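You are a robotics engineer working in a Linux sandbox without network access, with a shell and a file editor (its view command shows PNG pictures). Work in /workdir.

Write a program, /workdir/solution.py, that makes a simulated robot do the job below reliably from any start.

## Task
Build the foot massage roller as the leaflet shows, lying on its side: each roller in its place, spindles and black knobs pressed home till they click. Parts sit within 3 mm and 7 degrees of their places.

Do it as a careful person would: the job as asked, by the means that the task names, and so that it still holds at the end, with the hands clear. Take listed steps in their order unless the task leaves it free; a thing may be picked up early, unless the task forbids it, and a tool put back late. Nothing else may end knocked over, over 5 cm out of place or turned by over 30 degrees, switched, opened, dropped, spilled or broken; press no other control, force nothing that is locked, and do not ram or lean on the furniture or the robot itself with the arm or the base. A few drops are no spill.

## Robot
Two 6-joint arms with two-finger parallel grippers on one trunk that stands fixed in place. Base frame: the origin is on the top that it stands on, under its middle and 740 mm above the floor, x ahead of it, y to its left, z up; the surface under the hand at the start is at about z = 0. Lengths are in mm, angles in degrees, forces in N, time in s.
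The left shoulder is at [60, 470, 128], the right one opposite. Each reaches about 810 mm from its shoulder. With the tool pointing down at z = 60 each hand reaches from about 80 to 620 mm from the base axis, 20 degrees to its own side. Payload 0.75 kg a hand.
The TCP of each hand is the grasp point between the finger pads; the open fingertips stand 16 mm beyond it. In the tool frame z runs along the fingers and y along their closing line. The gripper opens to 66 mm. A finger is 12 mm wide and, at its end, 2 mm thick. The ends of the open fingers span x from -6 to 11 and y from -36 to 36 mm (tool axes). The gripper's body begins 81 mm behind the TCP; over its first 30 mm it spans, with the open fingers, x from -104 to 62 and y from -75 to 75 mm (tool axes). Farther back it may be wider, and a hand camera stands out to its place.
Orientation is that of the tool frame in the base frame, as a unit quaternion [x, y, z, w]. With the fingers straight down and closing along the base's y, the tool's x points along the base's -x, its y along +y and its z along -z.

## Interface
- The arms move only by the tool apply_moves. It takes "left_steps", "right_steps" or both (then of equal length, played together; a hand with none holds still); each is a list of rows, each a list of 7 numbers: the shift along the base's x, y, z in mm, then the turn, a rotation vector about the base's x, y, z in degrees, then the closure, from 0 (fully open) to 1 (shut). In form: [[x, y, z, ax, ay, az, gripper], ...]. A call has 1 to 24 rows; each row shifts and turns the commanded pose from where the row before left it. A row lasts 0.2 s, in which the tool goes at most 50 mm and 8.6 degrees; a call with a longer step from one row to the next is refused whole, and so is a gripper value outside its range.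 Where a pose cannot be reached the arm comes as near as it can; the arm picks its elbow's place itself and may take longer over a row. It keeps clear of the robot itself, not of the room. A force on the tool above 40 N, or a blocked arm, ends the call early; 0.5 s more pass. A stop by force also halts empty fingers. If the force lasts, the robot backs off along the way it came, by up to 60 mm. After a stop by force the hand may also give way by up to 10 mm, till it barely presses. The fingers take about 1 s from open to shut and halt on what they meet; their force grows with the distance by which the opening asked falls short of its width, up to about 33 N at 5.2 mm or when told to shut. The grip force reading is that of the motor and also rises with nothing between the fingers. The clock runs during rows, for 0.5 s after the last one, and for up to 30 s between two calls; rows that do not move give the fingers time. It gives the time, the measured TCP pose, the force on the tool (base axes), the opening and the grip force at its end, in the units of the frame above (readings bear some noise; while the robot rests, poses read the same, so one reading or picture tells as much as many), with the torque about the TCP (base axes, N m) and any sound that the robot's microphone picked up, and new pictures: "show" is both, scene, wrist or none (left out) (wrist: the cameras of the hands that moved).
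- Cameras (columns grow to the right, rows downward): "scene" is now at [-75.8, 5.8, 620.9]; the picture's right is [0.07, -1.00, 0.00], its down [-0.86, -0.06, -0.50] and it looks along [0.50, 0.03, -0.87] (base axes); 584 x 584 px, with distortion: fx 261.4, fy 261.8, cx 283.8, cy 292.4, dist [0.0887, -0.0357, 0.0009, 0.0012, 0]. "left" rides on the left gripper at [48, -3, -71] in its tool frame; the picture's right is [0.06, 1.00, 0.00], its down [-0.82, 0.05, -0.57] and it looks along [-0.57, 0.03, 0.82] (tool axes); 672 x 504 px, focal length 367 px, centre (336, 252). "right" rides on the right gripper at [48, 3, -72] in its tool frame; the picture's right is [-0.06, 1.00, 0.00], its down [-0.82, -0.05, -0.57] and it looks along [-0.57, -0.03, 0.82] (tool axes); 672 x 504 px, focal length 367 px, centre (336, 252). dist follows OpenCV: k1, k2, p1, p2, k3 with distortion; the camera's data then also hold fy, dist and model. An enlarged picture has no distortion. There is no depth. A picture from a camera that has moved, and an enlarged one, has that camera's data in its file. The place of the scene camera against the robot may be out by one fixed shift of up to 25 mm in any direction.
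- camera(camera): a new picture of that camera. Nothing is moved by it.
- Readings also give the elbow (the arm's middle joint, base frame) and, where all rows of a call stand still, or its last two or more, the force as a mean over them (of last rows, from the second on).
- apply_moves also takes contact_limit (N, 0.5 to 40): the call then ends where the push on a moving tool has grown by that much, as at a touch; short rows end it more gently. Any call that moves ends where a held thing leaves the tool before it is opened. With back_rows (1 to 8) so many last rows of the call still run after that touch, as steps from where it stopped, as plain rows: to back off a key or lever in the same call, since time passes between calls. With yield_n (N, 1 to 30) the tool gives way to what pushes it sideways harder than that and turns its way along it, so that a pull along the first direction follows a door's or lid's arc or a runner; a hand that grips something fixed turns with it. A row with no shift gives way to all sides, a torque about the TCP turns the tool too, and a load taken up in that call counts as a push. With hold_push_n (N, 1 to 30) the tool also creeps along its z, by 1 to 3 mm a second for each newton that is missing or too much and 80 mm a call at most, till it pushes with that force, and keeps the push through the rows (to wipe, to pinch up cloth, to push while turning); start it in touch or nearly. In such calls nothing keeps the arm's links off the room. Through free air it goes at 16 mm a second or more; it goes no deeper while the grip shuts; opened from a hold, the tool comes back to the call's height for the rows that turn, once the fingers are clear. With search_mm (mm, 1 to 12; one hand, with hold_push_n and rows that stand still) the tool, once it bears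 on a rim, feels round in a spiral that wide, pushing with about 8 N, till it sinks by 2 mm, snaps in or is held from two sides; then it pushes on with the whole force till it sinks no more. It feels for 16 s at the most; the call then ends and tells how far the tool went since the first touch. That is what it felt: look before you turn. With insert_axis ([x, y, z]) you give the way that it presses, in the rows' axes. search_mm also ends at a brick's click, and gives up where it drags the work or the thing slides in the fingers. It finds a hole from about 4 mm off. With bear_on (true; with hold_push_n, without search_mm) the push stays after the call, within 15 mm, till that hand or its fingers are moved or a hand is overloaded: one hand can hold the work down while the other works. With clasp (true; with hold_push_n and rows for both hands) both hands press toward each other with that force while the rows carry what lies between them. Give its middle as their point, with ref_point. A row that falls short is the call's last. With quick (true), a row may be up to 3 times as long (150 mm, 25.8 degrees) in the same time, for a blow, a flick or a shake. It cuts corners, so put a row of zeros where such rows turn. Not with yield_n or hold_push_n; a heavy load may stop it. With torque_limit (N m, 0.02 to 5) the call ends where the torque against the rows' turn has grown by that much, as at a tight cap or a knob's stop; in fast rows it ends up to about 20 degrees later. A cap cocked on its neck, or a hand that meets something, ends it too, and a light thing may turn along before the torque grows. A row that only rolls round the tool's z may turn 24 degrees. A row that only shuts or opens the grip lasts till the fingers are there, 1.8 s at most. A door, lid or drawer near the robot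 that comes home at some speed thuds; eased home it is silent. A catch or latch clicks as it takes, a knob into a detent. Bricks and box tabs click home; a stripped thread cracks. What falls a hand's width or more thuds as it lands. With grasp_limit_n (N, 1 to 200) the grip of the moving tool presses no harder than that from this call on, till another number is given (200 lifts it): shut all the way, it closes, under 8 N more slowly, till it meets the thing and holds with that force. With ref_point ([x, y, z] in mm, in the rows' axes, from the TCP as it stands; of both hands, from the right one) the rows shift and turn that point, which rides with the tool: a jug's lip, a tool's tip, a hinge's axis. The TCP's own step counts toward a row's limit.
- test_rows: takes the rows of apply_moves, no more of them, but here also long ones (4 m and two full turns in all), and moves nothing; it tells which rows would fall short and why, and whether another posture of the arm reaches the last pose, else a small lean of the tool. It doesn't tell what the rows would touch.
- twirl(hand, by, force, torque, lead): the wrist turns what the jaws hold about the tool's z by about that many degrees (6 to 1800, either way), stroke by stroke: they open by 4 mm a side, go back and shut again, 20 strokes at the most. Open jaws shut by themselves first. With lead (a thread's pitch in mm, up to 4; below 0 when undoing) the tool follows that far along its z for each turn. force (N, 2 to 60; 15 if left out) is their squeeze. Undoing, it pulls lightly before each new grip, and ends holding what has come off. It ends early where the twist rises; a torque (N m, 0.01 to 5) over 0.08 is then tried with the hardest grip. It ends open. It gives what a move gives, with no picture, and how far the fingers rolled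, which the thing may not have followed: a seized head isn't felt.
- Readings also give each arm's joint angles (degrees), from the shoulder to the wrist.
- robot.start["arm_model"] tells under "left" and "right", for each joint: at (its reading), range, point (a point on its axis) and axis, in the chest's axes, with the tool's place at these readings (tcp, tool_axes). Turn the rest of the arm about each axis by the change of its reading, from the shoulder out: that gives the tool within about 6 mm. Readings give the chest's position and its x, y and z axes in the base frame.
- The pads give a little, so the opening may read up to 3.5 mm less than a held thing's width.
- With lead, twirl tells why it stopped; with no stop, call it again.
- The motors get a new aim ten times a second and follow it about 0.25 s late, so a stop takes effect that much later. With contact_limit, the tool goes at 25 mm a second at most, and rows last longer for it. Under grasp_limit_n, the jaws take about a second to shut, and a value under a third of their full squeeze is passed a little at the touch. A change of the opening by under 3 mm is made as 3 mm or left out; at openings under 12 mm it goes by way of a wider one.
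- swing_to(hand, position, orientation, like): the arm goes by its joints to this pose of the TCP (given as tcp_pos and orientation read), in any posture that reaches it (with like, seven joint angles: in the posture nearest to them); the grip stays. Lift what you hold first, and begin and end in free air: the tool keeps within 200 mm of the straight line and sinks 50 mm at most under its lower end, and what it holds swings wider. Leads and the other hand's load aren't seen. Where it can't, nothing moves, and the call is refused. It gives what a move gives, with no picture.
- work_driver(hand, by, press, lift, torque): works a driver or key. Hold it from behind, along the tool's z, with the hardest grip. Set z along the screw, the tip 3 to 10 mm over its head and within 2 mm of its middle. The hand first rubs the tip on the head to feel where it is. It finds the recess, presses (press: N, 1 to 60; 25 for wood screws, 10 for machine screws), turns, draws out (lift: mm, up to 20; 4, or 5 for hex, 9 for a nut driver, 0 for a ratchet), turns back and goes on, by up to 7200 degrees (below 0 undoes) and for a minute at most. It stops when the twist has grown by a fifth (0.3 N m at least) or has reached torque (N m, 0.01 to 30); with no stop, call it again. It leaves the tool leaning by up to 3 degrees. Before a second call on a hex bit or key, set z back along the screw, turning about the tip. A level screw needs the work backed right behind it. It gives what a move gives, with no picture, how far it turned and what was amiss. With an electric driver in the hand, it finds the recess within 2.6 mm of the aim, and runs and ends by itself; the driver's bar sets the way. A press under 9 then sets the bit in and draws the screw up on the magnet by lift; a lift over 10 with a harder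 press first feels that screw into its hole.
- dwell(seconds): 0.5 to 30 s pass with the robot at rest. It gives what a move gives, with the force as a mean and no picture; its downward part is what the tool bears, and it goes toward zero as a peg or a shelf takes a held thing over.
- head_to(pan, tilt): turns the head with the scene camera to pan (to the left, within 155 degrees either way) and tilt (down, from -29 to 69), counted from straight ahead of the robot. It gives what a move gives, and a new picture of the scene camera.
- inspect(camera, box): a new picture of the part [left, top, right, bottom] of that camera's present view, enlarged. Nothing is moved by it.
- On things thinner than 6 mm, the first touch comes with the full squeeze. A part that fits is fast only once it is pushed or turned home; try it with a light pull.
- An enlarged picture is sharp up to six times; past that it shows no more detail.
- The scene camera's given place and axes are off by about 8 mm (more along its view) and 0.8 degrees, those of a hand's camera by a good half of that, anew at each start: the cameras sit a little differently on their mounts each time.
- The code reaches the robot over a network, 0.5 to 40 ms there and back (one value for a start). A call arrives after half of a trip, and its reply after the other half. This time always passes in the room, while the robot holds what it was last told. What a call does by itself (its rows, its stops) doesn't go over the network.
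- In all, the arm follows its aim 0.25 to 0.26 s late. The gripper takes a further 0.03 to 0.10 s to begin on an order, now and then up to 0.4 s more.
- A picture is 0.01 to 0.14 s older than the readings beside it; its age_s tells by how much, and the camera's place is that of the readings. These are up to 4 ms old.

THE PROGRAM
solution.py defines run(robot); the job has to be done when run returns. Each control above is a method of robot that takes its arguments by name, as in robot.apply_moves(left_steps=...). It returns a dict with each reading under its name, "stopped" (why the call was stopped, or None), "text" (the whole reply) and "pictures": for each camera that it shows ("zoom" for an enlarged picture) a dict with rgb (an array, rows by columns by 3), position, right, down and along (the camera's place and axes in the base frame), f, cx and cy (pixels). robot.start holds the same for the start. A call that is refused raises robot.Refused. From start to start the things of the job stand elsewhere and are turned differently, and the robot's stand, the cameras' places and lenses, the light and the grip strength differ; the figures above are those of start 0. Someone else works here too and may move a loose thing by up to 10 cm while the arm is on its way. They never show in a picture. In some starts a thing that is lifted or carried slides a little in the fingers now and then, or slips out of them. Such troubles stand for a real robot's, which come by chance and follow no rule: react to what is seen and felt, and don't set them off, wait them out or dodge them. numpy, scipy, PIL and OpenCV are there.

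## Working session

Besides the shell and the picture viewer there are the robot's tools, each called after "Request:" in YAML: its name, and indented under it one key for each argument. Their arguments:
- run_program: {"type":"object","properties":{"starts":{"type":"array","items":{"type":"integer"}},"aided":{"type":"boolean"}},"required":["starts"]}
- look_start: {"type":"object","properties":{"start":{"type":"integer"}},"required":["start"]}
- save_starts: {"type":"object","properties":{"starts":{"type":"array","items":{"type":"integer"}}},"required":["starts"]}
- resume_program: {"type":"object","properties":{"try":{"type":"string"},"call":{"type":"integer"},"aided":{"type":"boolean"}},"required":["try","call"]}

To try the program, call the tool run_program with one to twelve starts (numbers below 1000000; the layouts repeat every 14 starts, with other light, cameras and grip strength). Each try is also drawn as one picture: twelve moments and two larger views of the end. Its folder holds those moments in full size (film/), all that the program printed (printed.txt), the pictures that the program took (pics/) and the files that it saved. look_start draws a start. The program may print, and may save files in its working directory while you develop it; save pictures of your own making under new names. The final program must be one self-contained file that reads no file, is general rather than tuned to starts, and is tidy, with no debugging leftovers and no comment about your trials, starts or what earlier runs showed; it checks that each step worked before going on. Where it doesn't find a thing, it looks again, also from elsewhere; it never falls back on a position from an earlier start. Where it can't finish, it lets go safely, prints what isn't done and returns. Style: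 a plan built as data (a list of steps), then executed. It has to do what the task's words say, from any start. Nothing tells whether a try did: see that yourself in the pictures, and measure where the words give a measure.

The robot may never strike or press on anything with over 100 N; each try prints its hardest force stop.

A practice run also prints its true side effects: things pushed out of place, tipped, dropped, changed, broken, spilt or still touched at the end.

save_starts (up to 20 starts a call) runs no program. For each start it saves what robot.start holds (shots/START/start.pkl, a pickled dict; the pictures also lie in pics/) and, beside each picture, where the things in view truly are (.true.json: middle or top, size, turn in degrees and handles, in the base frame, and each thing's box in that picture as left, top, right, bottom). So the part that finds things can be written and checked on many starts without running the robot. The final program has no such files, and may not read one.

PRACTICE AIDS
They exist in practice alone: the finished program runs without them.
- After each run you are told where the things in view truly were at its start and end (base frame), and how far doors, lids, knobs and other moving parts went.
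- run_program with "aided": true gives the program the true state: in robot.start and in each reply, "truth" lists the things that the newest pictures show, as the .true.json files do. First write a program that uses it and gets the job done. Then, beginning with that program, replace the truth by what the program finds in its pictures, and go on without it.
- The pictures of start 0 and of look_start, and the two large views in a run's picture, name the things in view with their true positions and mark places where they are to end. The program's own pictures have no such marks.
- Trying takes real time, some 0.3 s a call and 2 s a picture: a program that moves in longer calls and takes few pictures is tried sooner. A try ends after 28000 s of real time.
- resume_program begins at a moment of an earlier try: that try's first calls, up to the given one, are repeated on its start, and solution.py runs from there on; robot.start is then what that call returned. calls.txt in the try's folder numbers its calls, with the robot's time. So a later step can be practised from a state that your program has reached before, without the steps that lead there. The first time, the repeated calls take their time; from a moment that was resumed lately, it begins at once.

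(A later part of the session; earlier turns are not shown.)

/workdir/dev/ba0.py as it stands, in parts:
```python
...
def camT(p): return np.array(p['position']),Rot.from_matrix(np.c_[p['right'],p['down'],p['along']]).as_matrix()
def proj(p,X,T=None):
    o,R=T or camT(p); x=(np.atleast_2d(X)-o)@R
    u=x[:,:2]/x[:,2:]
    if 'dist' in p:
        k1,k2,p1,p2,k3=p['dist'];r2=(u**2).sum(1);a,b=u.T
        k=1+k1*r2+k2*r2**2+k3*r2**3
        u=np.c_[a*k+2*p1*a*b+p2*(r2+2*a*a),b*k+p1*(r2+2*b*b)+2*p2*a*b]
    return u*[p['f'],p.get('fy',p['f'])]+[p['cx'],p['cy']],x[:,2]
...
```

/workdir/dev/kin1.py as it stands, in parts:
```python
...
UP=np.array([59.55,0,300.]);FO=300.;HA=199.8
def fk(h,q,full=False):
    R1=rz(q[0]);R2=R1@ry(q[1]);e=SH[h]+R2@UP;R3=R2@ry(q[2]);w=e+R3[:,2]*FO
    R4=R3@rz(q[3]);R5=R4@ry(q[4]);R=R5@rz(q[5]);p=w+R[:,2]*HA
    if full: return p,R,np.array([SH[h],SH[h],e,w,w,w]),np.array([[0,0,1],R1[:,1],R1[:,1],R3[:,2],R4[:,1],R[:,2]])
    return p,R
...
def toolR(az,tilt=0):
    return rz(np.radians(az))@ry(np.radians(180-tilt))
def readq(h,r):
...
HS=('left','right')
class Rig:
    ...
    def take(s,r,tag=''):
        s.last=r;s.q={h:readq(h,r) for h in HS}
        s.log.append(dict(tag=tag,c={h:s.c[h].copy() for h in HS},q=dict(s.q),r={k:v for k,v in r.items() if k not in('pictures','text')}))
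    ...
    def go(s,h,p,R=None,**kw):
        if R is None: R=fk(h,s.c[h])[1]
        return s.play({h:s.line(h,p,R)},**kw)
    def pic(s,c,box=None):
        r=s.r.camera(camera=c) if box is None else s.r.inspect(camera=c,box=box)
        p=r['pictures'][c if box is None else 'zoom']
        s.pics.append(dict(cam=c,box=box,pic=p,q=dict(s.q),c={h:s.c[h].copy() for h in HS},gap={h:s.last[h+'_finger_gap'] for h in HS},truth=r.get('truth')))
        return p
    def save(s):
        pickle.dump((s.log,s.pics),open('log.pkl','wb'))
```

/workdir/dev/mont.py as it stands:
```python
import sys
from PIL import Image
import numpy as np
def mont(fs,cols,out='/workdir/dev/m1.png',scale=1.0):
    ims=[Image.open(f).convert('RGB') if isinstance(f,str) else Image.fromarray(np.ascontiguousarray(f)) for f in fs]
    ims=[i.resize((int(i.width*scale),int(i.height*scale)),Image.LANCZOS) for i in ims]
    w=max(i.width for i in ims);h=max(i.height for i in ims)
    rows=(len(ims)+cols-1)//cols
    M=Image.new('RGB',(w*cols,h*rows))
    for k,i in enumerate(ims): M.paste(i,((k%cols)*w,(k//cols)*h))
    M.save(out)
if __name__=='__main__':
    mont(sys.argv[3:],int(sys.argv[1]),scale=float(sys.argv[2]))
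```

```bash
cd /workdir; cat > dev/ba1.py <<'EOF'
import sys; sys.path.insert(0,'/workdir/dev')
from ba0 import *
from scipy.optimize import least_squares
log,pics=pickle.load(open('runs/006_start5/log.pkl','rb'))
L,obs=pickle.load(open('dev/obs.pkl','rb'))
mount={}
for h in HS:
    M=[]
    for P in pics:
        if P['cam']==h:
            o,R=camT(P['pic']);p,B=fk(h,P['q'][h]);M.append(np.r_[B.T@(o-p),Rot.from_matrix(B.T@R).as_rotvec(degrees=True)])
    M=np.array(M);print(h,M.mean(0),M.std(0));mount[h]=(M.mean(0)[:3],Rot.from_rotvec(M.mean(0)[3:],degrees=True).as_matrix())
def grav(h,q):
    p,R,P,A=fk(h,q,True)
    pts=[(0.5*(P[1]+P[2]),0.8,1),(0.5*(P[2]+P[3]),0.75,2),(P[3]+R[:,2]*75,0.75,5)]
    return np.array([sum(A[j]@np.cross((x-P[j])/1000,[0,0,-9.81*m]) for x,m,l in pts if l>=j) for j in range(6)])
ks=sorted({o[0] for o in obs})
G={k:grav(pics[k]['cam'],pics[k]['q'][pics[k]['cam']]) for k in ks}
O={k:(np.array([o[1] for o in obs if o[0]==k]),np.array([o[2] for o in obs if o[0]==k])) for k in ks}
def cam(k,x):
    h=pics[k]['cam'];a=x[:21] if h=='left' else x[21:42]
    q=pics[k]['q'][h]+np.radians(a[:6]+a[6:12]*G[k])
    p,B=fk(h,q);m,Q=mount[h]
    return p+B@(m+a[12:15])+a[18:21],B@Q@Rot.from_rotvec(a[15:18],degrees=True).as_matrix()
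def res(x,detail=False):
    X=L+np.c_[x[42:].reshape(-1,2),np.zeros(len(L))];out=[]
    for k in ks: out.append((proj(pics[k]['pic'],X[O[k][0]],cam(k,x))[0]-O[k][1]))
    if detail: return out
    pri=np.r_[[2]*6,[1]*6,[4]*3,[.6]*3,[1]*3]
    return np.r_[np.concatenate(out).ravel()/0.5,x[:21]/pri,x[21:42]/pri,x[42:58]/3,x[58:]/0.4]
if __name__=='__main__':
    x=least_squares(res,np.zeros(42+2*len(L)),loss='soft_l1').x
    for a in(x[:21],x[21:42]): print('off',a[:6],'flex',a[6:12],'mount',a[12:18],'base',a[18:])
    X=L+np.c_[x[42:].reshape(-1,2),np.zeros(len(L))];print(X[:8],np.linalg.norm(np.diff(X[:8],axis=0),axis=1))
    for k,r in zip(ks,res(x,True)):
        h=pics[k]['cam']
        print(k,pics[k].get('tag',''),len(r),np.median(r,0),r.std(0),np.degrees(pics[k]['q'][h]).round(1) if 'tag' not in pics[k] else '')
    pickle.dump(x,open('dev/x.pkl','wb'))
EOF
python3 dev/ba1.py
```

```text
left [ 47.12  -2.46 -71.67 -28.11 -26.44  83.55] [0.36 0.25 0.17 0.03 0.03 0.03]
right [ 47.71   2.52 -71.15 -26.88 -28.51  90.18] [0.16 0.26 0.16 0.04 0.03 0.03]
off [ 0.08  0.27  0.14  0.02 -0.47  0.04] flex [ 0.   -0.02 -0.12 -0.31  0.04  0.  ] mount [-4.5   0.73  7.7  -0.11 -0.02 -0.02] base [-3.13  0.1   0.25]
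off [ 0.2   0.35 -0.01 -0.5  -0.19 -1.04] flex [-0.   -0.   -0.03 -0.08 -0.31 -0.  ] mount [ 1.    1.14 -7.15  0.32 -0.06 -0.18] base [-0.09  0.   -0.19]
[[ 213.93   68.44   16.  ]
 [ 228.29   20.22   16.  ]
 [ 237.74  -28.9    16.  ]
 [ 242.22  -78.93   16.  ]
 [ 101.61    0.27   14.  ]
 [ 109.19  -49.38   14.  ]
 [ 111.81  -99.4    14.  ]
 [ 109.39 -149.6    14.  ]] [ 50.32  50.03  50.23 161.39  50.22  50.08  50.26]
5  5 [-0.    0.01] [0.07 0.19] [-67.1   1.7  95.4  -0.1  83.2   2.4]
6  4 [-0.03 -0.61] [0.01 0.1 ] [-68.7   9.8  97.6  -0.1  72.1   1.3]
7  6 [ 0.29 -0.29] [0.07 0.1 ] [-68.   -1.3 109.5   3.3  52.6  -8.8]
8  6 [-0.12  0.13] [0.17 0.11] [-71.    7.7  98.2   4.7  54.8 -12.7]
9  1 [-0.29  0.12] [0. 0.] [-74.3  17.6  85.5   7.5  53.5 -17.2]
10  3 [-0.07  0.48] [0.37 0.17] [-73.5  16.8  96.4  -7.8  48.7  20.9]
11  6 [0.1  0.23] [0.1  0.21] [-72.9  16.9  93.1  -0.8  71.   47. ]
12  6 [ 0.01 -0.26] [0.13 0.27] [-73.   28.   69.3  -1.   84.   86.9]
13  3 [ 0.07 -0.08] [0.08 0.1 ] [-72.1  18.9  84.7   0.8  77.5 -51.6]
14  11 [-0.09 -0.19] [0.15 0.12] [-71.7 -11.8 118.   -0.   73.8  -2. ]
15  9 [-0.03  0.3 ] [0.21 0.18] [-73.3 -24.1 132.3  -0.   71.6  -3.5]
16  8 [ 0.02 -0.18] [0.07 0.19] [-69.8 -33.4 134.4  -0.5  78.7  30.2]
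17  3 [0.02 0.04] [0.07 0.08] [-62.9 -32.5 124.8   0.7  87.6 -42.5]
18  8 [0.12 0.08] [0.11 0.1 ] [-70.4 -14.2 110.6  -0.9  84.2  59.2]
19  4 [-0.16  0.  ] [0.12 0.06] [-65.8 -11.3 107.6  -0.6  85.6 134.2]
20  2 [-0.14  0.08] [0.13 0.12] [-75.3  -8.9 122.2  13.6  52.6 137.6]
21  4 [0.06 0.2 ] [0.07 0.2 ] [-73.2  -6.  121.3  13.2  44.2 149.2]
22  5 [-0.19  0.14] [0.04 0.26] [-67.6   1.8  95.7  -0.   83.1   2.8]
23 0 4 [-0.09 -0.  ] [0.06 0.04] 
24 0 4 [-0.09  0.01] [0.01 0.08] 
25 0 4 [-0.09 -0.41] [0.09 0.12] 
26 0 4 [0.06 0.04] [0.06 0.03] 
27 0 4 [ 0.21 -0.59] [0.07 0.06] 
28 0 4 [-0.04 -0.2 ] [0.13 0.05] 
29 1 4 [ 0.16 -0.17] [0.04 0.03] 
30 1 4 [ 0.38 -0.17] [0.06 0.02] 
31 1 4 [ 0.28 -0.15] [0.07 0.02] 
32 1 4 [ 0.02 -0.17] [0.07 0.07] 
33 1 4 [0.21 0.17] [0.04 0.09] 
34 1 4 [0.24 0.19] [0.04 0.07] 
35 2 4 [-0.16  0.18] [0.06 0.01] 
36 2 4 [ 0.06 -0.62] [0.05 0.06] 
37 2 4 [0.16 0.07] [0.02 0.01] 
38 2 4 [-0.06  0.16] [0.03 0.03] 
39 2 4 [ 0.25 -0.27] [0.09 0.03] 
40 2 4 [0.08 0.06] [0.08 0.01] 
41 3 4 [-0.23 -0.44] [0.05 0.06] 
42 3 4 [0.01 0.06] [0.06 0.01] 
43 3 4 [-0.18 -0.06] [0.03 0.01] 
44 3 4 [-0.54  0.5 ] [0.02 0.03] 
45 3 4 [-0.33 -0.32] [0.03 0.02] 
46 3 4 [0.27 0.4 ] [0.04 0.06] 
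47 4 4 [-0.17  0.11] [0.05 0.04] 
48 4 4 [-0.65  0.51] [0.03 0.01] 
49 4 4 [ 0.31 -0.26] [0.06 0.05] 
50 4 4 [0.25 0.02] [0.06 0.06] 
51 4 4 [ 0.17 -0.26] [0.06 0.07] 
52 4 4 [-0.    0.17] [0.02 0.03] 
53 5 4 [-0.13  0.07] [0.03 0.02] 
54 5 4 [-0.11  0.02] [0.04 0.06] 
55 5 4 [-0.01  0.11] [0.05 0.04] 
56 5 4 [-0.14  0.08] [0.13 0.03] 
57 5 4 [-0.05  0.18] [0.03 0.03] 
58 5 4 [0.04 0.34] [0.05 0.03] 
59  8 [ 0.13 -0.  ] [0.13 0.17] [67.2  1.6 95.6  0.4 83.3 -2.4]
60  6 [-0.12  0.27] [0.04 0.02] [68.4  9.3 98.7  0.4 71.6 -1.7]
61  4 [-0.07 -0.07] [0.11 0.07] [ 68.1  -1.6 110.2  -3.3  52.1   9.2]
62  3 [-0.02 -0.11] [0.03 0.04] [71.   7.7 98.2 -4.7 54.9 12.9]
63  2 [0.06 0.3 ] [0.17 0.01] [74.3 17.8 85.1 -7.4 53.6 17.3]
64  3 [-0.12 -0.31] [0.06 0.09] [ 73.2  16.8  96.2   8.6  49.  -21.5]
65  5 [-0.13 -0.11] [0.28 0.14] [ 72.8  16.7  93.1   1.2  71.2 -46.9]
66  4 [0.02 0.04] [0.38 0.12] [ 72.8  27.8  69.6   1.1  84.  -86.7]
67  3 [0.23 0.08] [0.08 0.13] [72.2 18.7 84.7 -0.7 77.3 51.9]
68  11 [-0.12  0.23] [0.12 0.27] [ 71.6 -12.  117.9   0.3  73.9   1.4]
69  12 [-0.13 -0.29] [0.08 0.29] [ 73.5 -24.2 132.1   0.3  71.7   3.4]
70  11 [0.2  0.07] [0.21 0.25] [ 69.7 -33.5 134.3   0.7  78.8 -30.5]
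71  5 [0.27 0.29] [0.15 0.19] [ 62.8 -32.4 124.6  -0.3  88.   42.1]
72  9 [0.29 0.09] [0.15 0.18] [ 70.4 -13.9 110.3   1.1  84.5 -59.3]
73  8 [ 0.02 -0.17] [0.15 0.36] [  65.9  -11.1  107.6    0.6   85.5 -134.4]
74  3 [ 0.22 -0.31] [0.08 0.05] [  75.7   -8.9  122.7  -14.1   52.1 -136.6]
75  5 [-0.32  0.06] [0.18 0.28] [  73.5   -5.8  121.1  -13.5   44.9 -148.6]
76  8 [-0.32 -0.46] [0.12 0.18] [67.4  1.6 96.1  0.3 82.8 -3. ]
77 0 6 [0.13 0.13] [0.06 0.07] 
78 0 6 [ 0.19 -0.28] [0.12 0.12] 
79 0 6 [ 0.03 -0.2 ] [0.04 0.07] 
80 0 6 [-0.05  0.3 ] [0.12 0.09] 
81 0 6 [ 0.11 -0.07] [0.12 0.07] 
82 0 6 [0.53 0.2 ] [0.08 0.03] 
83 1 6 [-0.05 -0.11] [0.06 0.1 ] 
84 1 6 [0.13 0.1 ] [0.05 0.1 ] 
85 1 6 [-0.26  0.2 ] [0.19 0.1 ] 
86 1 6 [ 0.56 -0.04] [0.09 0.09] 
87 1 6 [-0.41  0.04] [0.18 0.07] 
88 1 6 [ 0.37 -0.24] [0.03 0.12] 
89 2 6 [-0.39  0.25] [0.18 0.05] 
90 2 6 [-0.05  0.08] [0.06 0.03] 
91 2 6 [ 0.1  -0.44] [0.03 0.12] 
92 2 6 [-0.    0.11] [0.11 0.11] 
93 2 6 [ 0.11 -0.  ] [0.06 0.02] 
94 2 6 [-0.25  0.15] [0.09 0.14] 
95 3 6 [ 0.07 -0.18] [0.03 0.03] 
96 3 6 [-0.09 -0.21] [0.09 0.11] 
97 3 6 [ 0.03 -0.02] [0.07 0.06] 
98 3 6 [0.01 0.03] [0.05 0.05] 
99 3 6 [-0.01  0.01] [0.08 0.04] 
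100 3 6 [-0.05  0.11] [0.07 0.1 ] 
101 4 6 [ 0.28 -0.2 ] [0.11 0.08] 
102 4 6 [-0.01 -0.16] [0.07 0.08] 
103 4 6 [0.06 0.14] [0.11 0.07] 
104 4 6 [ 0.03 -0.05] [0.06 0.13] 
105 4 6 [0.14 0.07] [0.04 0.04] 
106 4 6 [-0.14 -0.13] [0.06 0.04] 
107 5 6 [-0.09 -0.06] [0.2  0.09] 
108 5 6 [-0.04  0.17] [0.11 0.05] 
109 5 6 [-0.09  0.08] [0.07 0.14] 
110 5 6 [-0.05 -0.04] [0.11 0.04] 
111 5 6 [-0.22  0.07] [0.05 0.08] 
112 5 6 [-0.35  0.02] [0.04 0.11] 
```

```bash
cd /workdir
cat dev/kin1.py > solution.py; cat >> solution.py <<'EOF'
def run(robot):
    g=Rig(robot); rng=np.random.default_rng(1)
    MO={'left':np.array([42.6,-1.7,-64]),'right':np.array([48.7,3.6,-78.3])}
    def look(h,X,az,tilt,dist,size):
        R=toolR(az,tilt);X=np.array(X,float)
        d=R@np.array([-0.38,0,0.925])
        p=X-d*dist-R@MO[h]
        g.go(h,p,R);g.take(robot.dwell(seconds=1))
        P=g.pic(h)
        a,B=fk(h,g.q[h]);x=np.array([P['right'],P['down'],P['along']])@(X-(a+B@MO[h]))
        u=x[:2]/x[2]*P['f']+[336,252];s=max(size/x[2]*P['f']/2,43)
        g.pic(h,[int(u[0]-s*4/3),int(max(0,u[1]-s)),int(u[0]+s*4/3),int(u[1]+s)])
    g.go('left',[250,330,250],toolR(-45)); g.go('right',[250,-300,250],toolR(45))
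    look('left',[194,214,18],-70,0,160,50)
    look('left',[126,188,18],-70,0,160,50)
    look('left',[225,-6,16],-79,-10,220,170)
    look('left',[318,265,150],-20,0,130,30)
    look('left',[318,265,40],-20,0,260,150)
    g.go('left',[250,330,250],toolR(-45))
    look('right',[102,-75,14],80,-10,220,170)
    look('right',[253,-191,10],50,0,140,35)
    look('right',[57,-229,18],90,0,150,50)
    g.go('right',[170,-200,200],toolR(70))
    look('right',[194,214,18],80,40,400,50)
    look('right',[126,188,18],88,40,380,50)
    look('right',[318,265,90],70,45,380,170)
    g.go('right',[250,-300,250],toolR(45))
    g.go('left',[170,200,200],toolR(-70))
    look('left',[29,-111,27],-105,40,300,60) if 0 else None
    look('left',[222,-355,27],-85,45,520,60)
    look('left',[57,-229,18],-100,45,430,50)
    look('left',[253,-191,10],-75,45,360,35)
    g.go('left',[200,100,200],toolR(-60,20))
    g.go('right',[200,-200,200],toolR(80,55))
    g.pic('right')
    g.go('left',[200,100,200],toolR(0,0))
    g.pic('right')
    g.g['left']=1
    g.go('left',[200,100,200],toolR(0,0));g.take(robot.dwell(seconds=1.5))
    g.pic('right');g.pic('left')
    g.go('left',[200,100,200],toolR(-90,0))
    g.pic('right')
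    g.save()
EOF
```

```text
(no output)
```

Request:
run_program:
  starts: [5]

```text
start 5: the program ran to its end; ended at 65 s after 73 calls; force stops 0; side effects: none; picture: runs/007_start5/film.png
truly, at the start (base frame, mm): dark cheek middle [225.0, -6.0, 8.0], turned -79.0 degrees; pale cheek middle [102.0, -75.0, 7.0], turned -87.0 degrees; ball roller middle [196.0, 312.0, 18.0], turned -117.0 degrees; ribbed roller middle [43.0, 124.0, 18.0], turned -71.0 degrees; ball roller middle [194.0, 214.0, 18.0], turned -95.0 degrees; ribbed roller middle [194.0, -163.0, 18.0], turned -81.0 degrees; studded roller middle [21.0, 246.0, 18.0], turned -104.0 degrees; ribbed roller middle [126.0, 188.0, 18.0], turned -75.0 degrees; spool roller middle [29.0, -111.0, 27.0], turned -79.0 degrees; spool roller middle [222.0, -355.0, 27.0], turned -114.0 degrees; studded roller middle [57.0, -229.0, 18.0], turned -99.0 degrees; ball roller middle [187.0, -238.0, 18.0], turned -80.0 degrees; studded roller middle [205.0, -296.0, 18.0], turned -72.0 degrees; wooden spindle middle [330.0, 307.0, 78.0], turned -105.0 degrees; end knob middle [253.0, -191.0, 10.0], turned -76.0 degrees; wooden spindle middle [318.0, 265.0, 78.0], turned -105.0 degrees
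truly, at the end (base frame, mm): dark cheek middle [225.0, -6.0, 8.0], turned -79.0 degrees; pale cheek middle [102.0, -75.0, 7.0], turned -87.0 degrees; ball roller middle [196.0, 312.0, 18.0], turned -117.0 degrees; ribbed roller middle [43.0, 124.0, 18.0], turned -71.0 degrees; ball roller middle [194.0, 214.0, 18.0], turned -95.0 degrees; ribbed roller middle [194.0, -163.0, 18.0], turned -81.0 degrees; studded roller middle [21.0, 246.0, 18.0], turned -104.0 degrees; ribbed roller middle [126.0, 188.0, 18.0], turned -75.0 degrees; spool roller middle [29.0, -111.0, 27.0], turned -79.0 degrees; spool roller middle [222.0, -355.0, 27.0], turned -114.0 degrees; studded roller middle [57.0, -229.0, 18.0], turned -99.0 degrees; ball roller middle [187.0, -238.0, 18.0], turned -80.0 degrees; studded roller middle [205.0, -296.0, 18.0], turned -72.0 degrees; wooden spindle middle [330.0, 307.0, 78.0], turned -105.0 degrees; end knob middle [253.0, -191.0, 10.0], turned -76.0 degrees; wooden spindle middle [318.0, 265.0, 78.0], turned -105.0 degrees
```

```bash
cd /workdir; python3 - <<'EOF'
import sys; sys.path.insert(0,'dev')
from ba0 import *
log,pics=pickle.load(open('runs/007_start5/log.pkl','rb'))
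print([(i,P['cam'],P['box']) for i,P in enumerate(pics)])
z=[P['pic']['rgb'] for P in pics if P['box']]
mont(z+[P['pic']['rgb'] for P in pics[-5:]],5,scale=0.56)
EOF
```

```text
[(0, 'left', None), (1, 'left', [244, 103, 398, 219]), (2, 'left', None), (3, 'left', [241, 110, 395, 225]), (4, 'left', None), (5, 'left', [137, 27, 529, 321]), (6, 'left', None), (7, 'left', [270, 117, 388, 205]), (8, 'left', None), (9, 'left', [179, 53, 471, 272]), (10, 'right', None), (11, 'right', [256, 77, 589, 326]), (12, 'right', None), (13, 'right', [409, 107, 524, 193]), (14, 'right', None), (15, 'right', [371, 160, 499, 256]), (16, 'right', None), (17, 'right', [340, 96, 454, 182]), (18, 'right', None), (19, 'right', [338, 103, 453, 189]), (20, 'right', None), (21, 'right', [292, 66, 501, 222]), (22, 'left', None), (23, 'left', [272, 123, 387, 209]), (24, 'left', None), (25, 'left', [267, 128, 382, 214]), (26, 'left', None), (27, 'left', [269, 135, 383, 221]), (28, 'right', None), (29, 'right', None), (30, 'right', None), (31, 'left', None), (32, 'right', None)]
```

View /workdir/dev/m1.png

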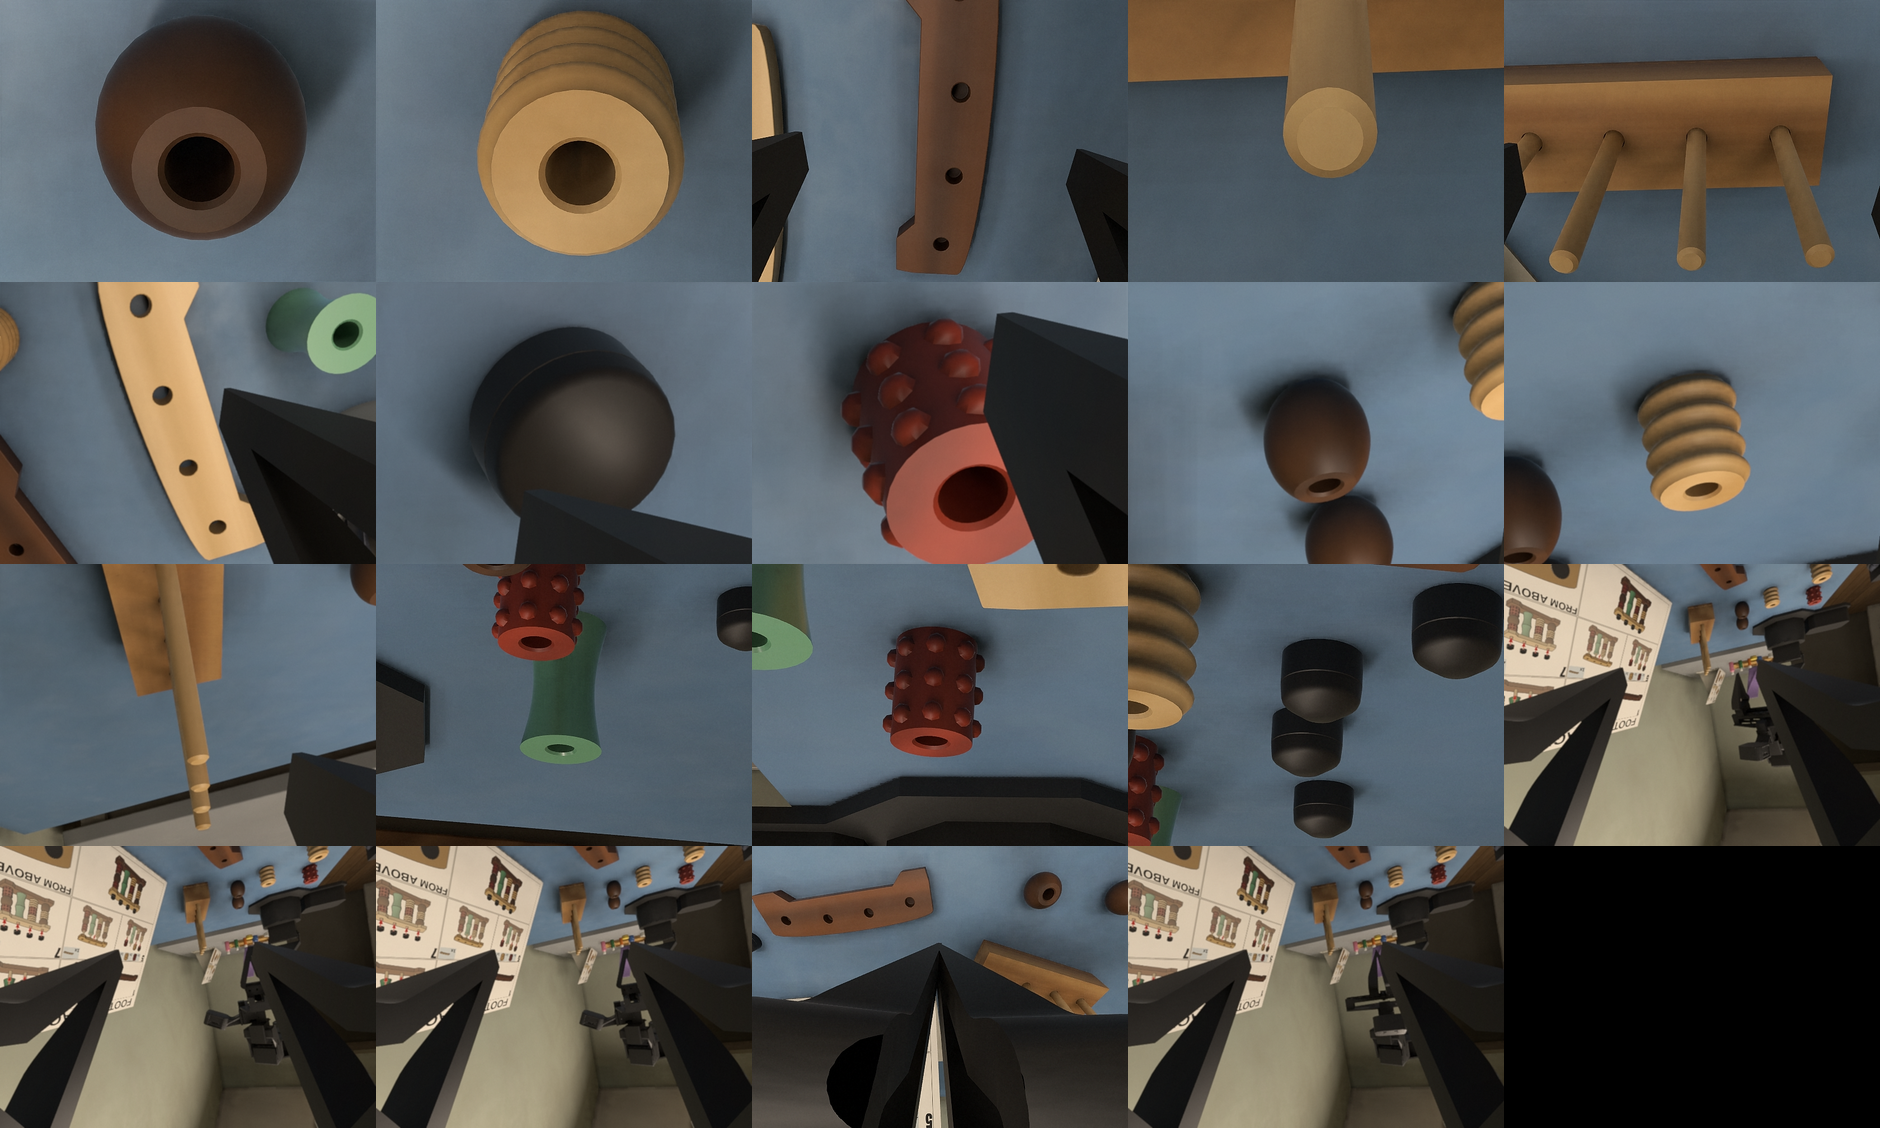

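```bash
cd /workdir; cat > dev/geo0.py <<'EOF'
import sys; sys.path.insert(0,'/workdir/dev')
import ba1
from ba0 import *
x=pickle.load(open('dev/x.pkl','rb'))
def cam(P):
    h=P['cam'];a=x[:21] if h=='left' else x[21:42]
    q=P['q'][h]+np.radians(a[:6]+a[6:12]*ba1.grav(h,P['q'][h]))
    p,B=fk(h,q);m,Q=ba1.mount[h]
    return p+B@(m+a[12:15])+a[18:21],B@Q@Rot.from_rotvec(a[15:18],degrees=True).as_matrix()
X=ba1.L+np.c_[x[42:].reshape(-1,2),np.zeros(len(ba1.L))]
def plane(P,c,e1,e2,h1,h2,res,gridmm=5):
    a=np.arange(-h1,h1,res);b=np.arange(h2,-h2,-res)
    A,B=np.meshgrid(a,b);W=c+A[...,None]*e1+B[...,None]*e2
    u=proj(P['pic'],W.reshape(-1,3),cam(P))[0].reshape(*A.shape,2).astype(np.float32)-0.5
    im=cv2.remap(P['pic']['rgb'],u[...,0],u[...,1],cv2.INTER_CUBIC)
    im=(255*(im/255)**0.7).astype(np.uint8)
    for gx in np.arange(-200,201,gridmm):
        for gy in np.arange(-200,201,gridmm):
            cv2.circle(im,(int(round((gx+h1)/res)),int(round((h2-gy)/res))),2 if gx%(2*gridmm)==0 and gy%(2*gridmm)==0 else 1,(255,255,0) if gx and gy else (255,0,255),-1)
    return im
EOF
python3 - <<'EOF' 2>&1 | tail -5
import sys; sys.path.insert(0,'dev')
from geo0 import *
log,pics=pickle.load(open('runs/007_start5/log.pkl','rb'))
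ims=[]
for k,H in((4,X[:4]),(10,X[4:8])):
    e1=H[3]-H[0];e1/=np.linalg.norm(e1);e2=np.cross([0,0,1],e1);c=(H[0]+H[3])/2
    print((H-c)@np.c_[e1,e2])
    ims.append(plane(pics[k+1],c,e1,e2,110,40,0.125))
    ims[-1]=np.where(ims[-1].sum(2,keepdims=True)==0,plane(pics[k],c,e1,e2,110,40,0.125),ims[-1])
mont(ims,1)
ims=[]
for k,c in((1,[194,214,36]),(3,[126,188,36]),(15,[57,-229,36]),(11,[29,-111,54]),(7,[318,265,150])):
    c=np.array(c,float);d=np.linalg.norm(X-c,axis=1)
    if d.min()<3:c=X[d.argmin()]
    ims.append(plane(pics[k],c,np.eye(3)[0],np.eye(3)[1],22,22,0.1))
for k,c in((17,[194,214,0]),(19,[126,188,0]),(25,[57,-229,0]),(23,[222,-355,20]),(27,[253,-191,0])):
    c=np.array(c,float);d=np.linalg.norm((X-c)[:,:2],axis=1)
    if d.min()<3:c[:2]=X[d.argmin()][:2]
    v=c-cam(pics[k])[0];e1=np.cross(v,[0,0,1]);e1/=np.linalg.norm(e1)
    ims.append(plane(pics[k],c+[0,0,20 if k!=23 else 10],e1,np.eye(3)[2],22,32,0.1))
mont(ims,5,'dev/m2.png',0.85)
EOF
```

```text
 [ 75.03  -0.  ]]
[[-75.04  -0.  ]
 [-25.06   4.99]
 [ 25.02   5.02]
 [ 75.04   0.  ]]
```

View /workdir/dev/m1.png

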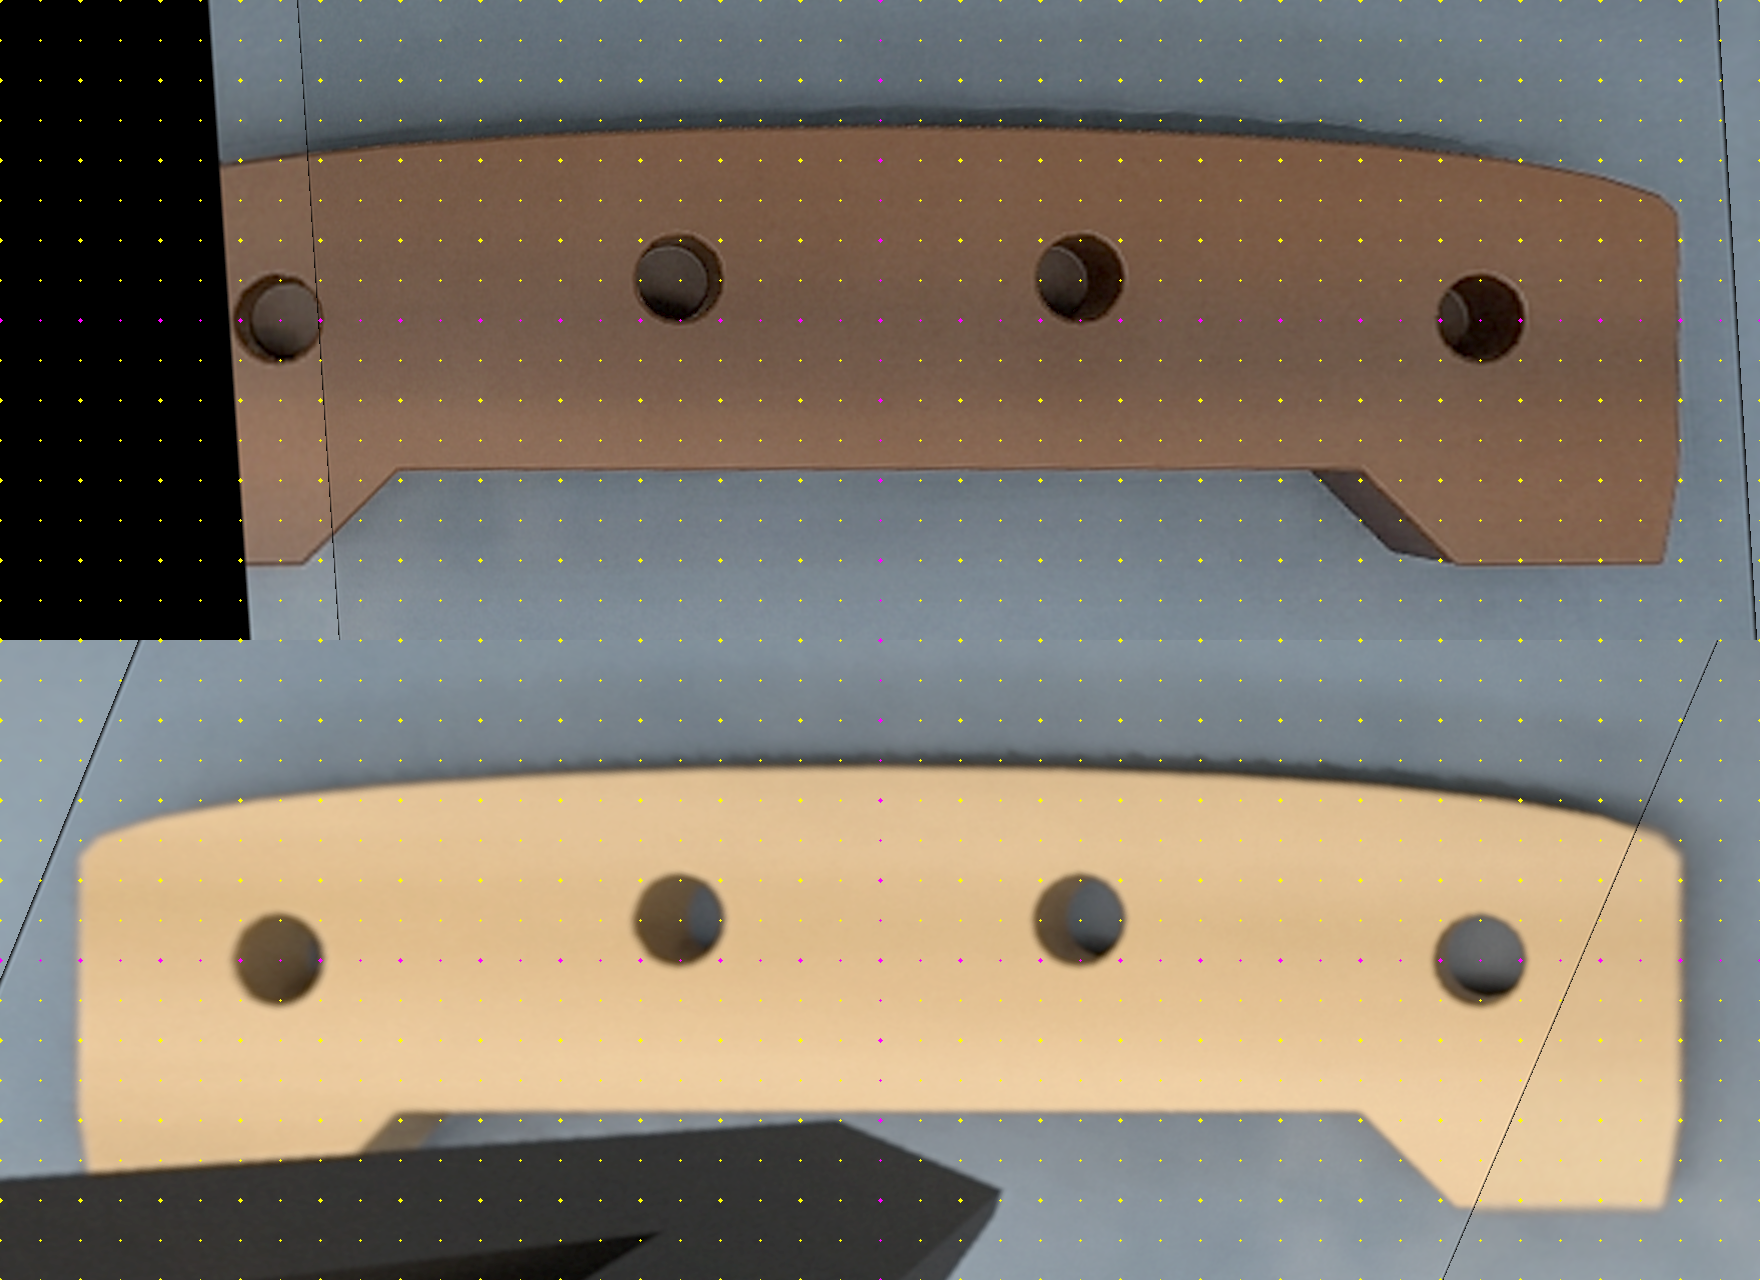

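View /workdir/dev/m2.png

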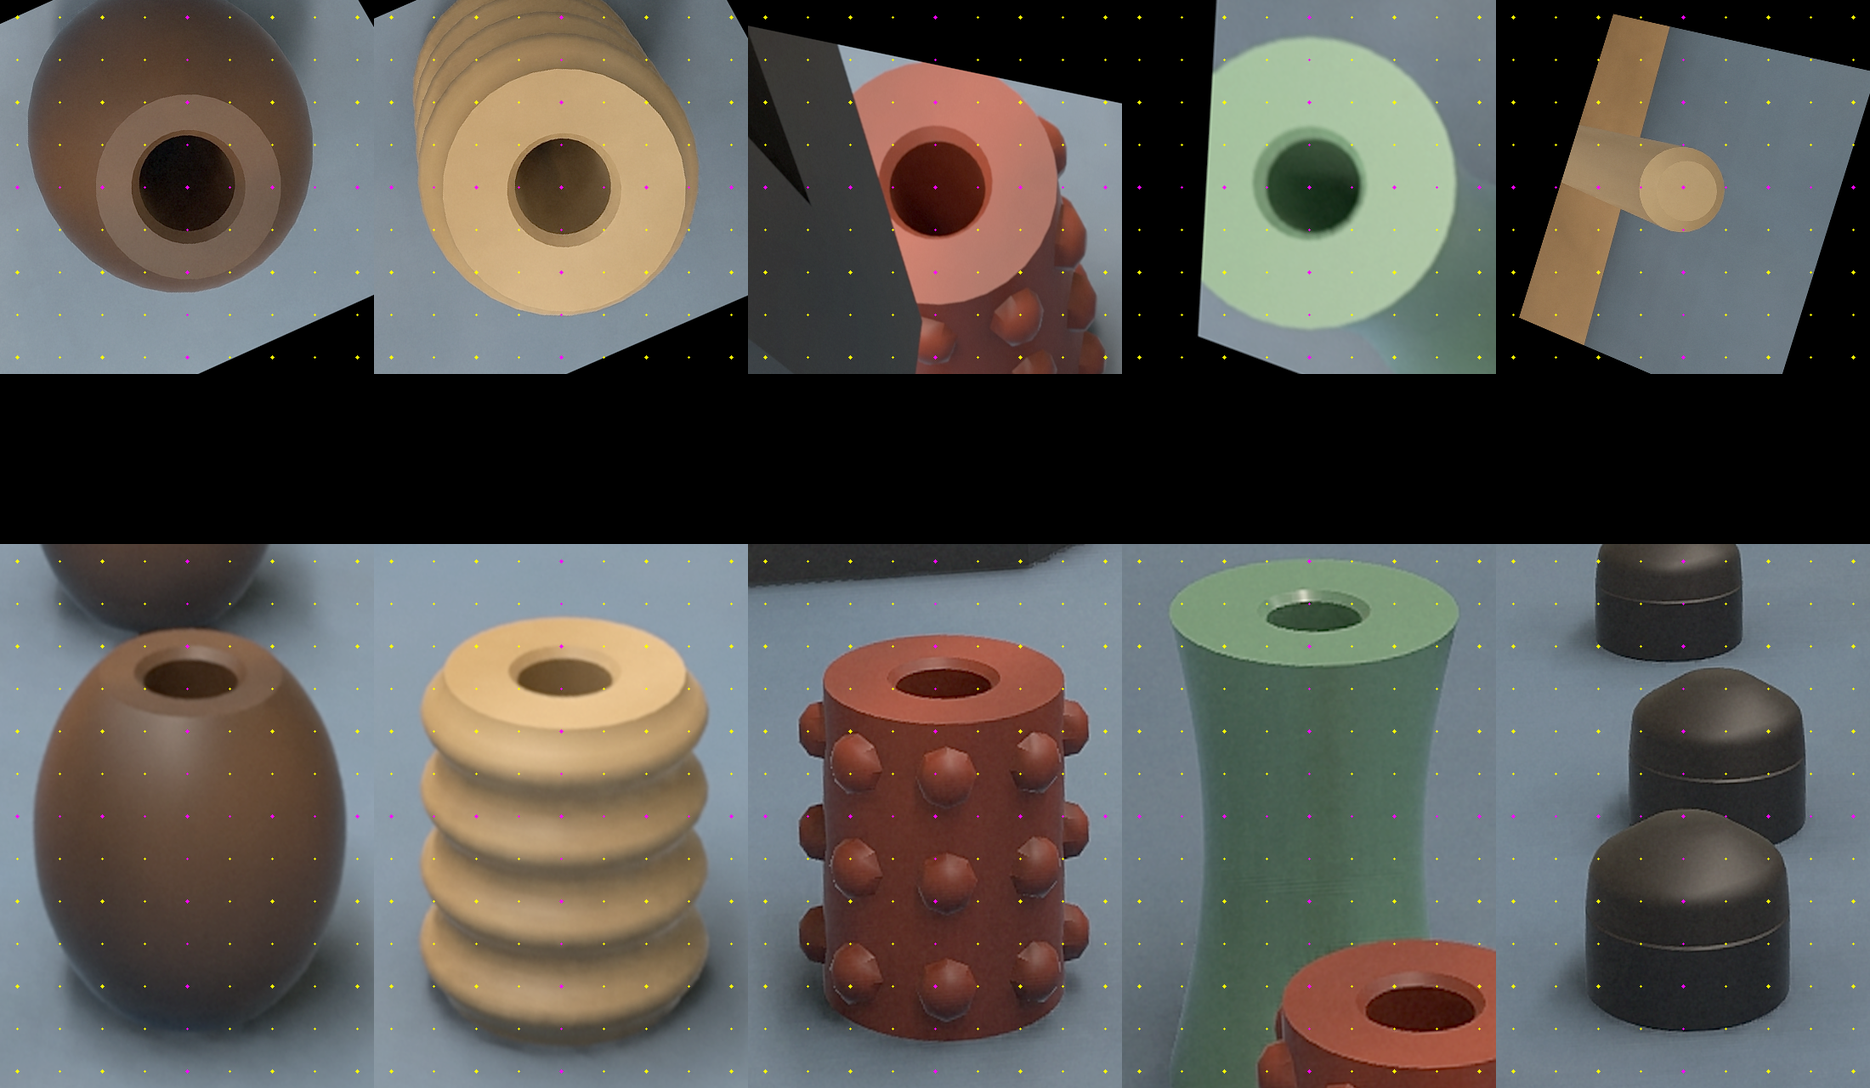

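```bash
cd /workdir
cat dev/kin1.py > solution.py; cat >> solution.py <<'EOF'
def run(robot):
    g=Rig(robot)
    g.go('left',[250,330,250],toolR(-45)); g.go('right',[250,-300,250],toolR(45))
    g.go('left',[200,170,220],toolR(-90))
    g.go('right',[200,-220,260],toolR(90,45))
    g.go('right',[200,-160,300],toolR(90,66))
    for az,gr in((-90,0),(-90,0.5),(-90,1),(0,1),(0,0.5),(90,0.5)):
        g.g['left']=gr
        g.go('left',[200,170,220],toolR(az));g.take(robot.dwell(seconds=1.5))
        g.pic('right');g.pic('right',[215,170,495,380]);g.pic('left');print(g.last['left_finger_gap'],g.last['left_finger_force'])
    g.save()
EOF
```

```text
(no output)
```

Request:
run_program:
  starts: [5]

```text
start 5: the program ran to its end; ended at 31 s after 35 calls; force stops 0; side effects: none; picture: runs/008_start5/film.png
truly, at the start (base frame, mm): dark cheek middle [225.0, -6.0, 8.0], turned -79.0 degrees; pale cheek middle [102.0, -75.0, 7.0], turned -87.0 degrees; ball roller middle [196.0, 312.0, 18.0], turned -117.0 degrees; ribbed roller middle [43.0, 124.0, 18.0], turned -71.0 degrees; ball roller middle [194.0, 214.0, 18.0], turned -95.0 degrees; ribbed roller middle [194.0, -163.0, 18.0], turned -81.0 degrees; studded roller middle [21.0, 246.0, 18.0], turned -104.0 degrees; ribbed roller middle [126.0, 188.0, 18.0], turned -75.0 degrees; spool roller middle [29.0, -111.0, 27.0], turned -79.0 degrees; spool roller middle [222.0, -355.0, 27.0], turned -114.0 degrees; studded roller middle [57.0, -229.0, 18.0], turned -99.0 degrees; ball roller middle [187.0, -238.0, 18.0], turned -80.0 degrees; studded roller middle [205.0, -296.0, 18.0], turned -72.0 degrees; wooden spindle middle [330.0, 307.0, 78.0], turned -105.0 degrees; end knob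 middle [253.0, -191.0, 10.0], turned -76.0 degrees; wooden spindle middle [318.0, 265.0, 78.0], turned -105.0 degrees
truly, at the end (base frame, mm): dark cheek middle [225.0, -6.0, 8.0], turned -79.0 degrees; pale cheek middle [102.0, -75.0, 7.0], turned -87.0 degrees; ball roller middle [196.0, 312.0, 18.0], turned -117.0 degrees; ribbed roller middle [43.0, 124.0, 18.0], turned -71.0 degrees; ball roller middle [194.0, 214.0, 18.0], turned -95.0 degrees; ribbed roller middle [194.0, -163.0, 18.0], turned -81.0 degrees; studded roller middle [21.0, 246.0, 18.0], turned -104.0 degrees; ribbed roller middle [126.0, 188.0, 18.0], turned -75.0 degrees; spool roller middle [29.0, -111.0, 27.0], turned -79.0 degrees; spool roller middle [222.0, -355.0, 27.0], turned -114.0 degrees; studded roller middle [57.0, -229.0, 18.0], turned -99.0 degrees; ball roller middle [187.0, -238.0, 18.0], turned -80.0 degrees; studded roller middle [205.0, -296.0, 18.0], turned -72.0 degrees; wooden spindle middle [330.0, 307.0, 78.0], turned -105.0 degrees; end knob middle [253.0, -191.0, 10.0], turned -76.0 degrees; wooden spindle middle [318.0, 265.0, 78.0], turned -105.0 degrees
65.9 0.1
33.1 0.0
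0.0 21.5
0.0 21.2
33.1 0.1
33.1 0.1
```

```bash
cd /workdir; python3 - <<'EOF' 2>&1 | tail -5
import sys; sys.path.insert(0,'dev')
from geo0 import *
log,pics=pickle.load(open('runs/008_start5/log.pkl','rb'))
ims=[]
for k in range(6):
    P=pics[3*k+1];q=P['q']['left'];a=x[:21]
    p,B=fk('left',q+np.radians(a[:6]+a[6:12]*ba1.grav('left',q)));p=p+a[18:21]
    e1=B[:,1] if k<3 or k==5 else B[:,0]
    Q=dict(P);Q['pic']=dict(P['pic']);Q['pic']['rgb']=(255*(P['pic']['rgb']/255)**0.6).astype(np.uint8)
    ims.append(plane(Q,p-B[:,2]*60,e1,-B[:,2],125,90,0.4,10))
mont(ims,3)
EOF
```

```text
left [ 47.12  -2.46 -71.67 -28.11 -26.44  83.55] [0.36 0.25 0.17 0.03 0.03 0.03]
right [ 47.71   2.52 -71.15 -26.88 -28.51  90.18] [0.16 0.26 0.16 0.04 0.03 0.03]
```

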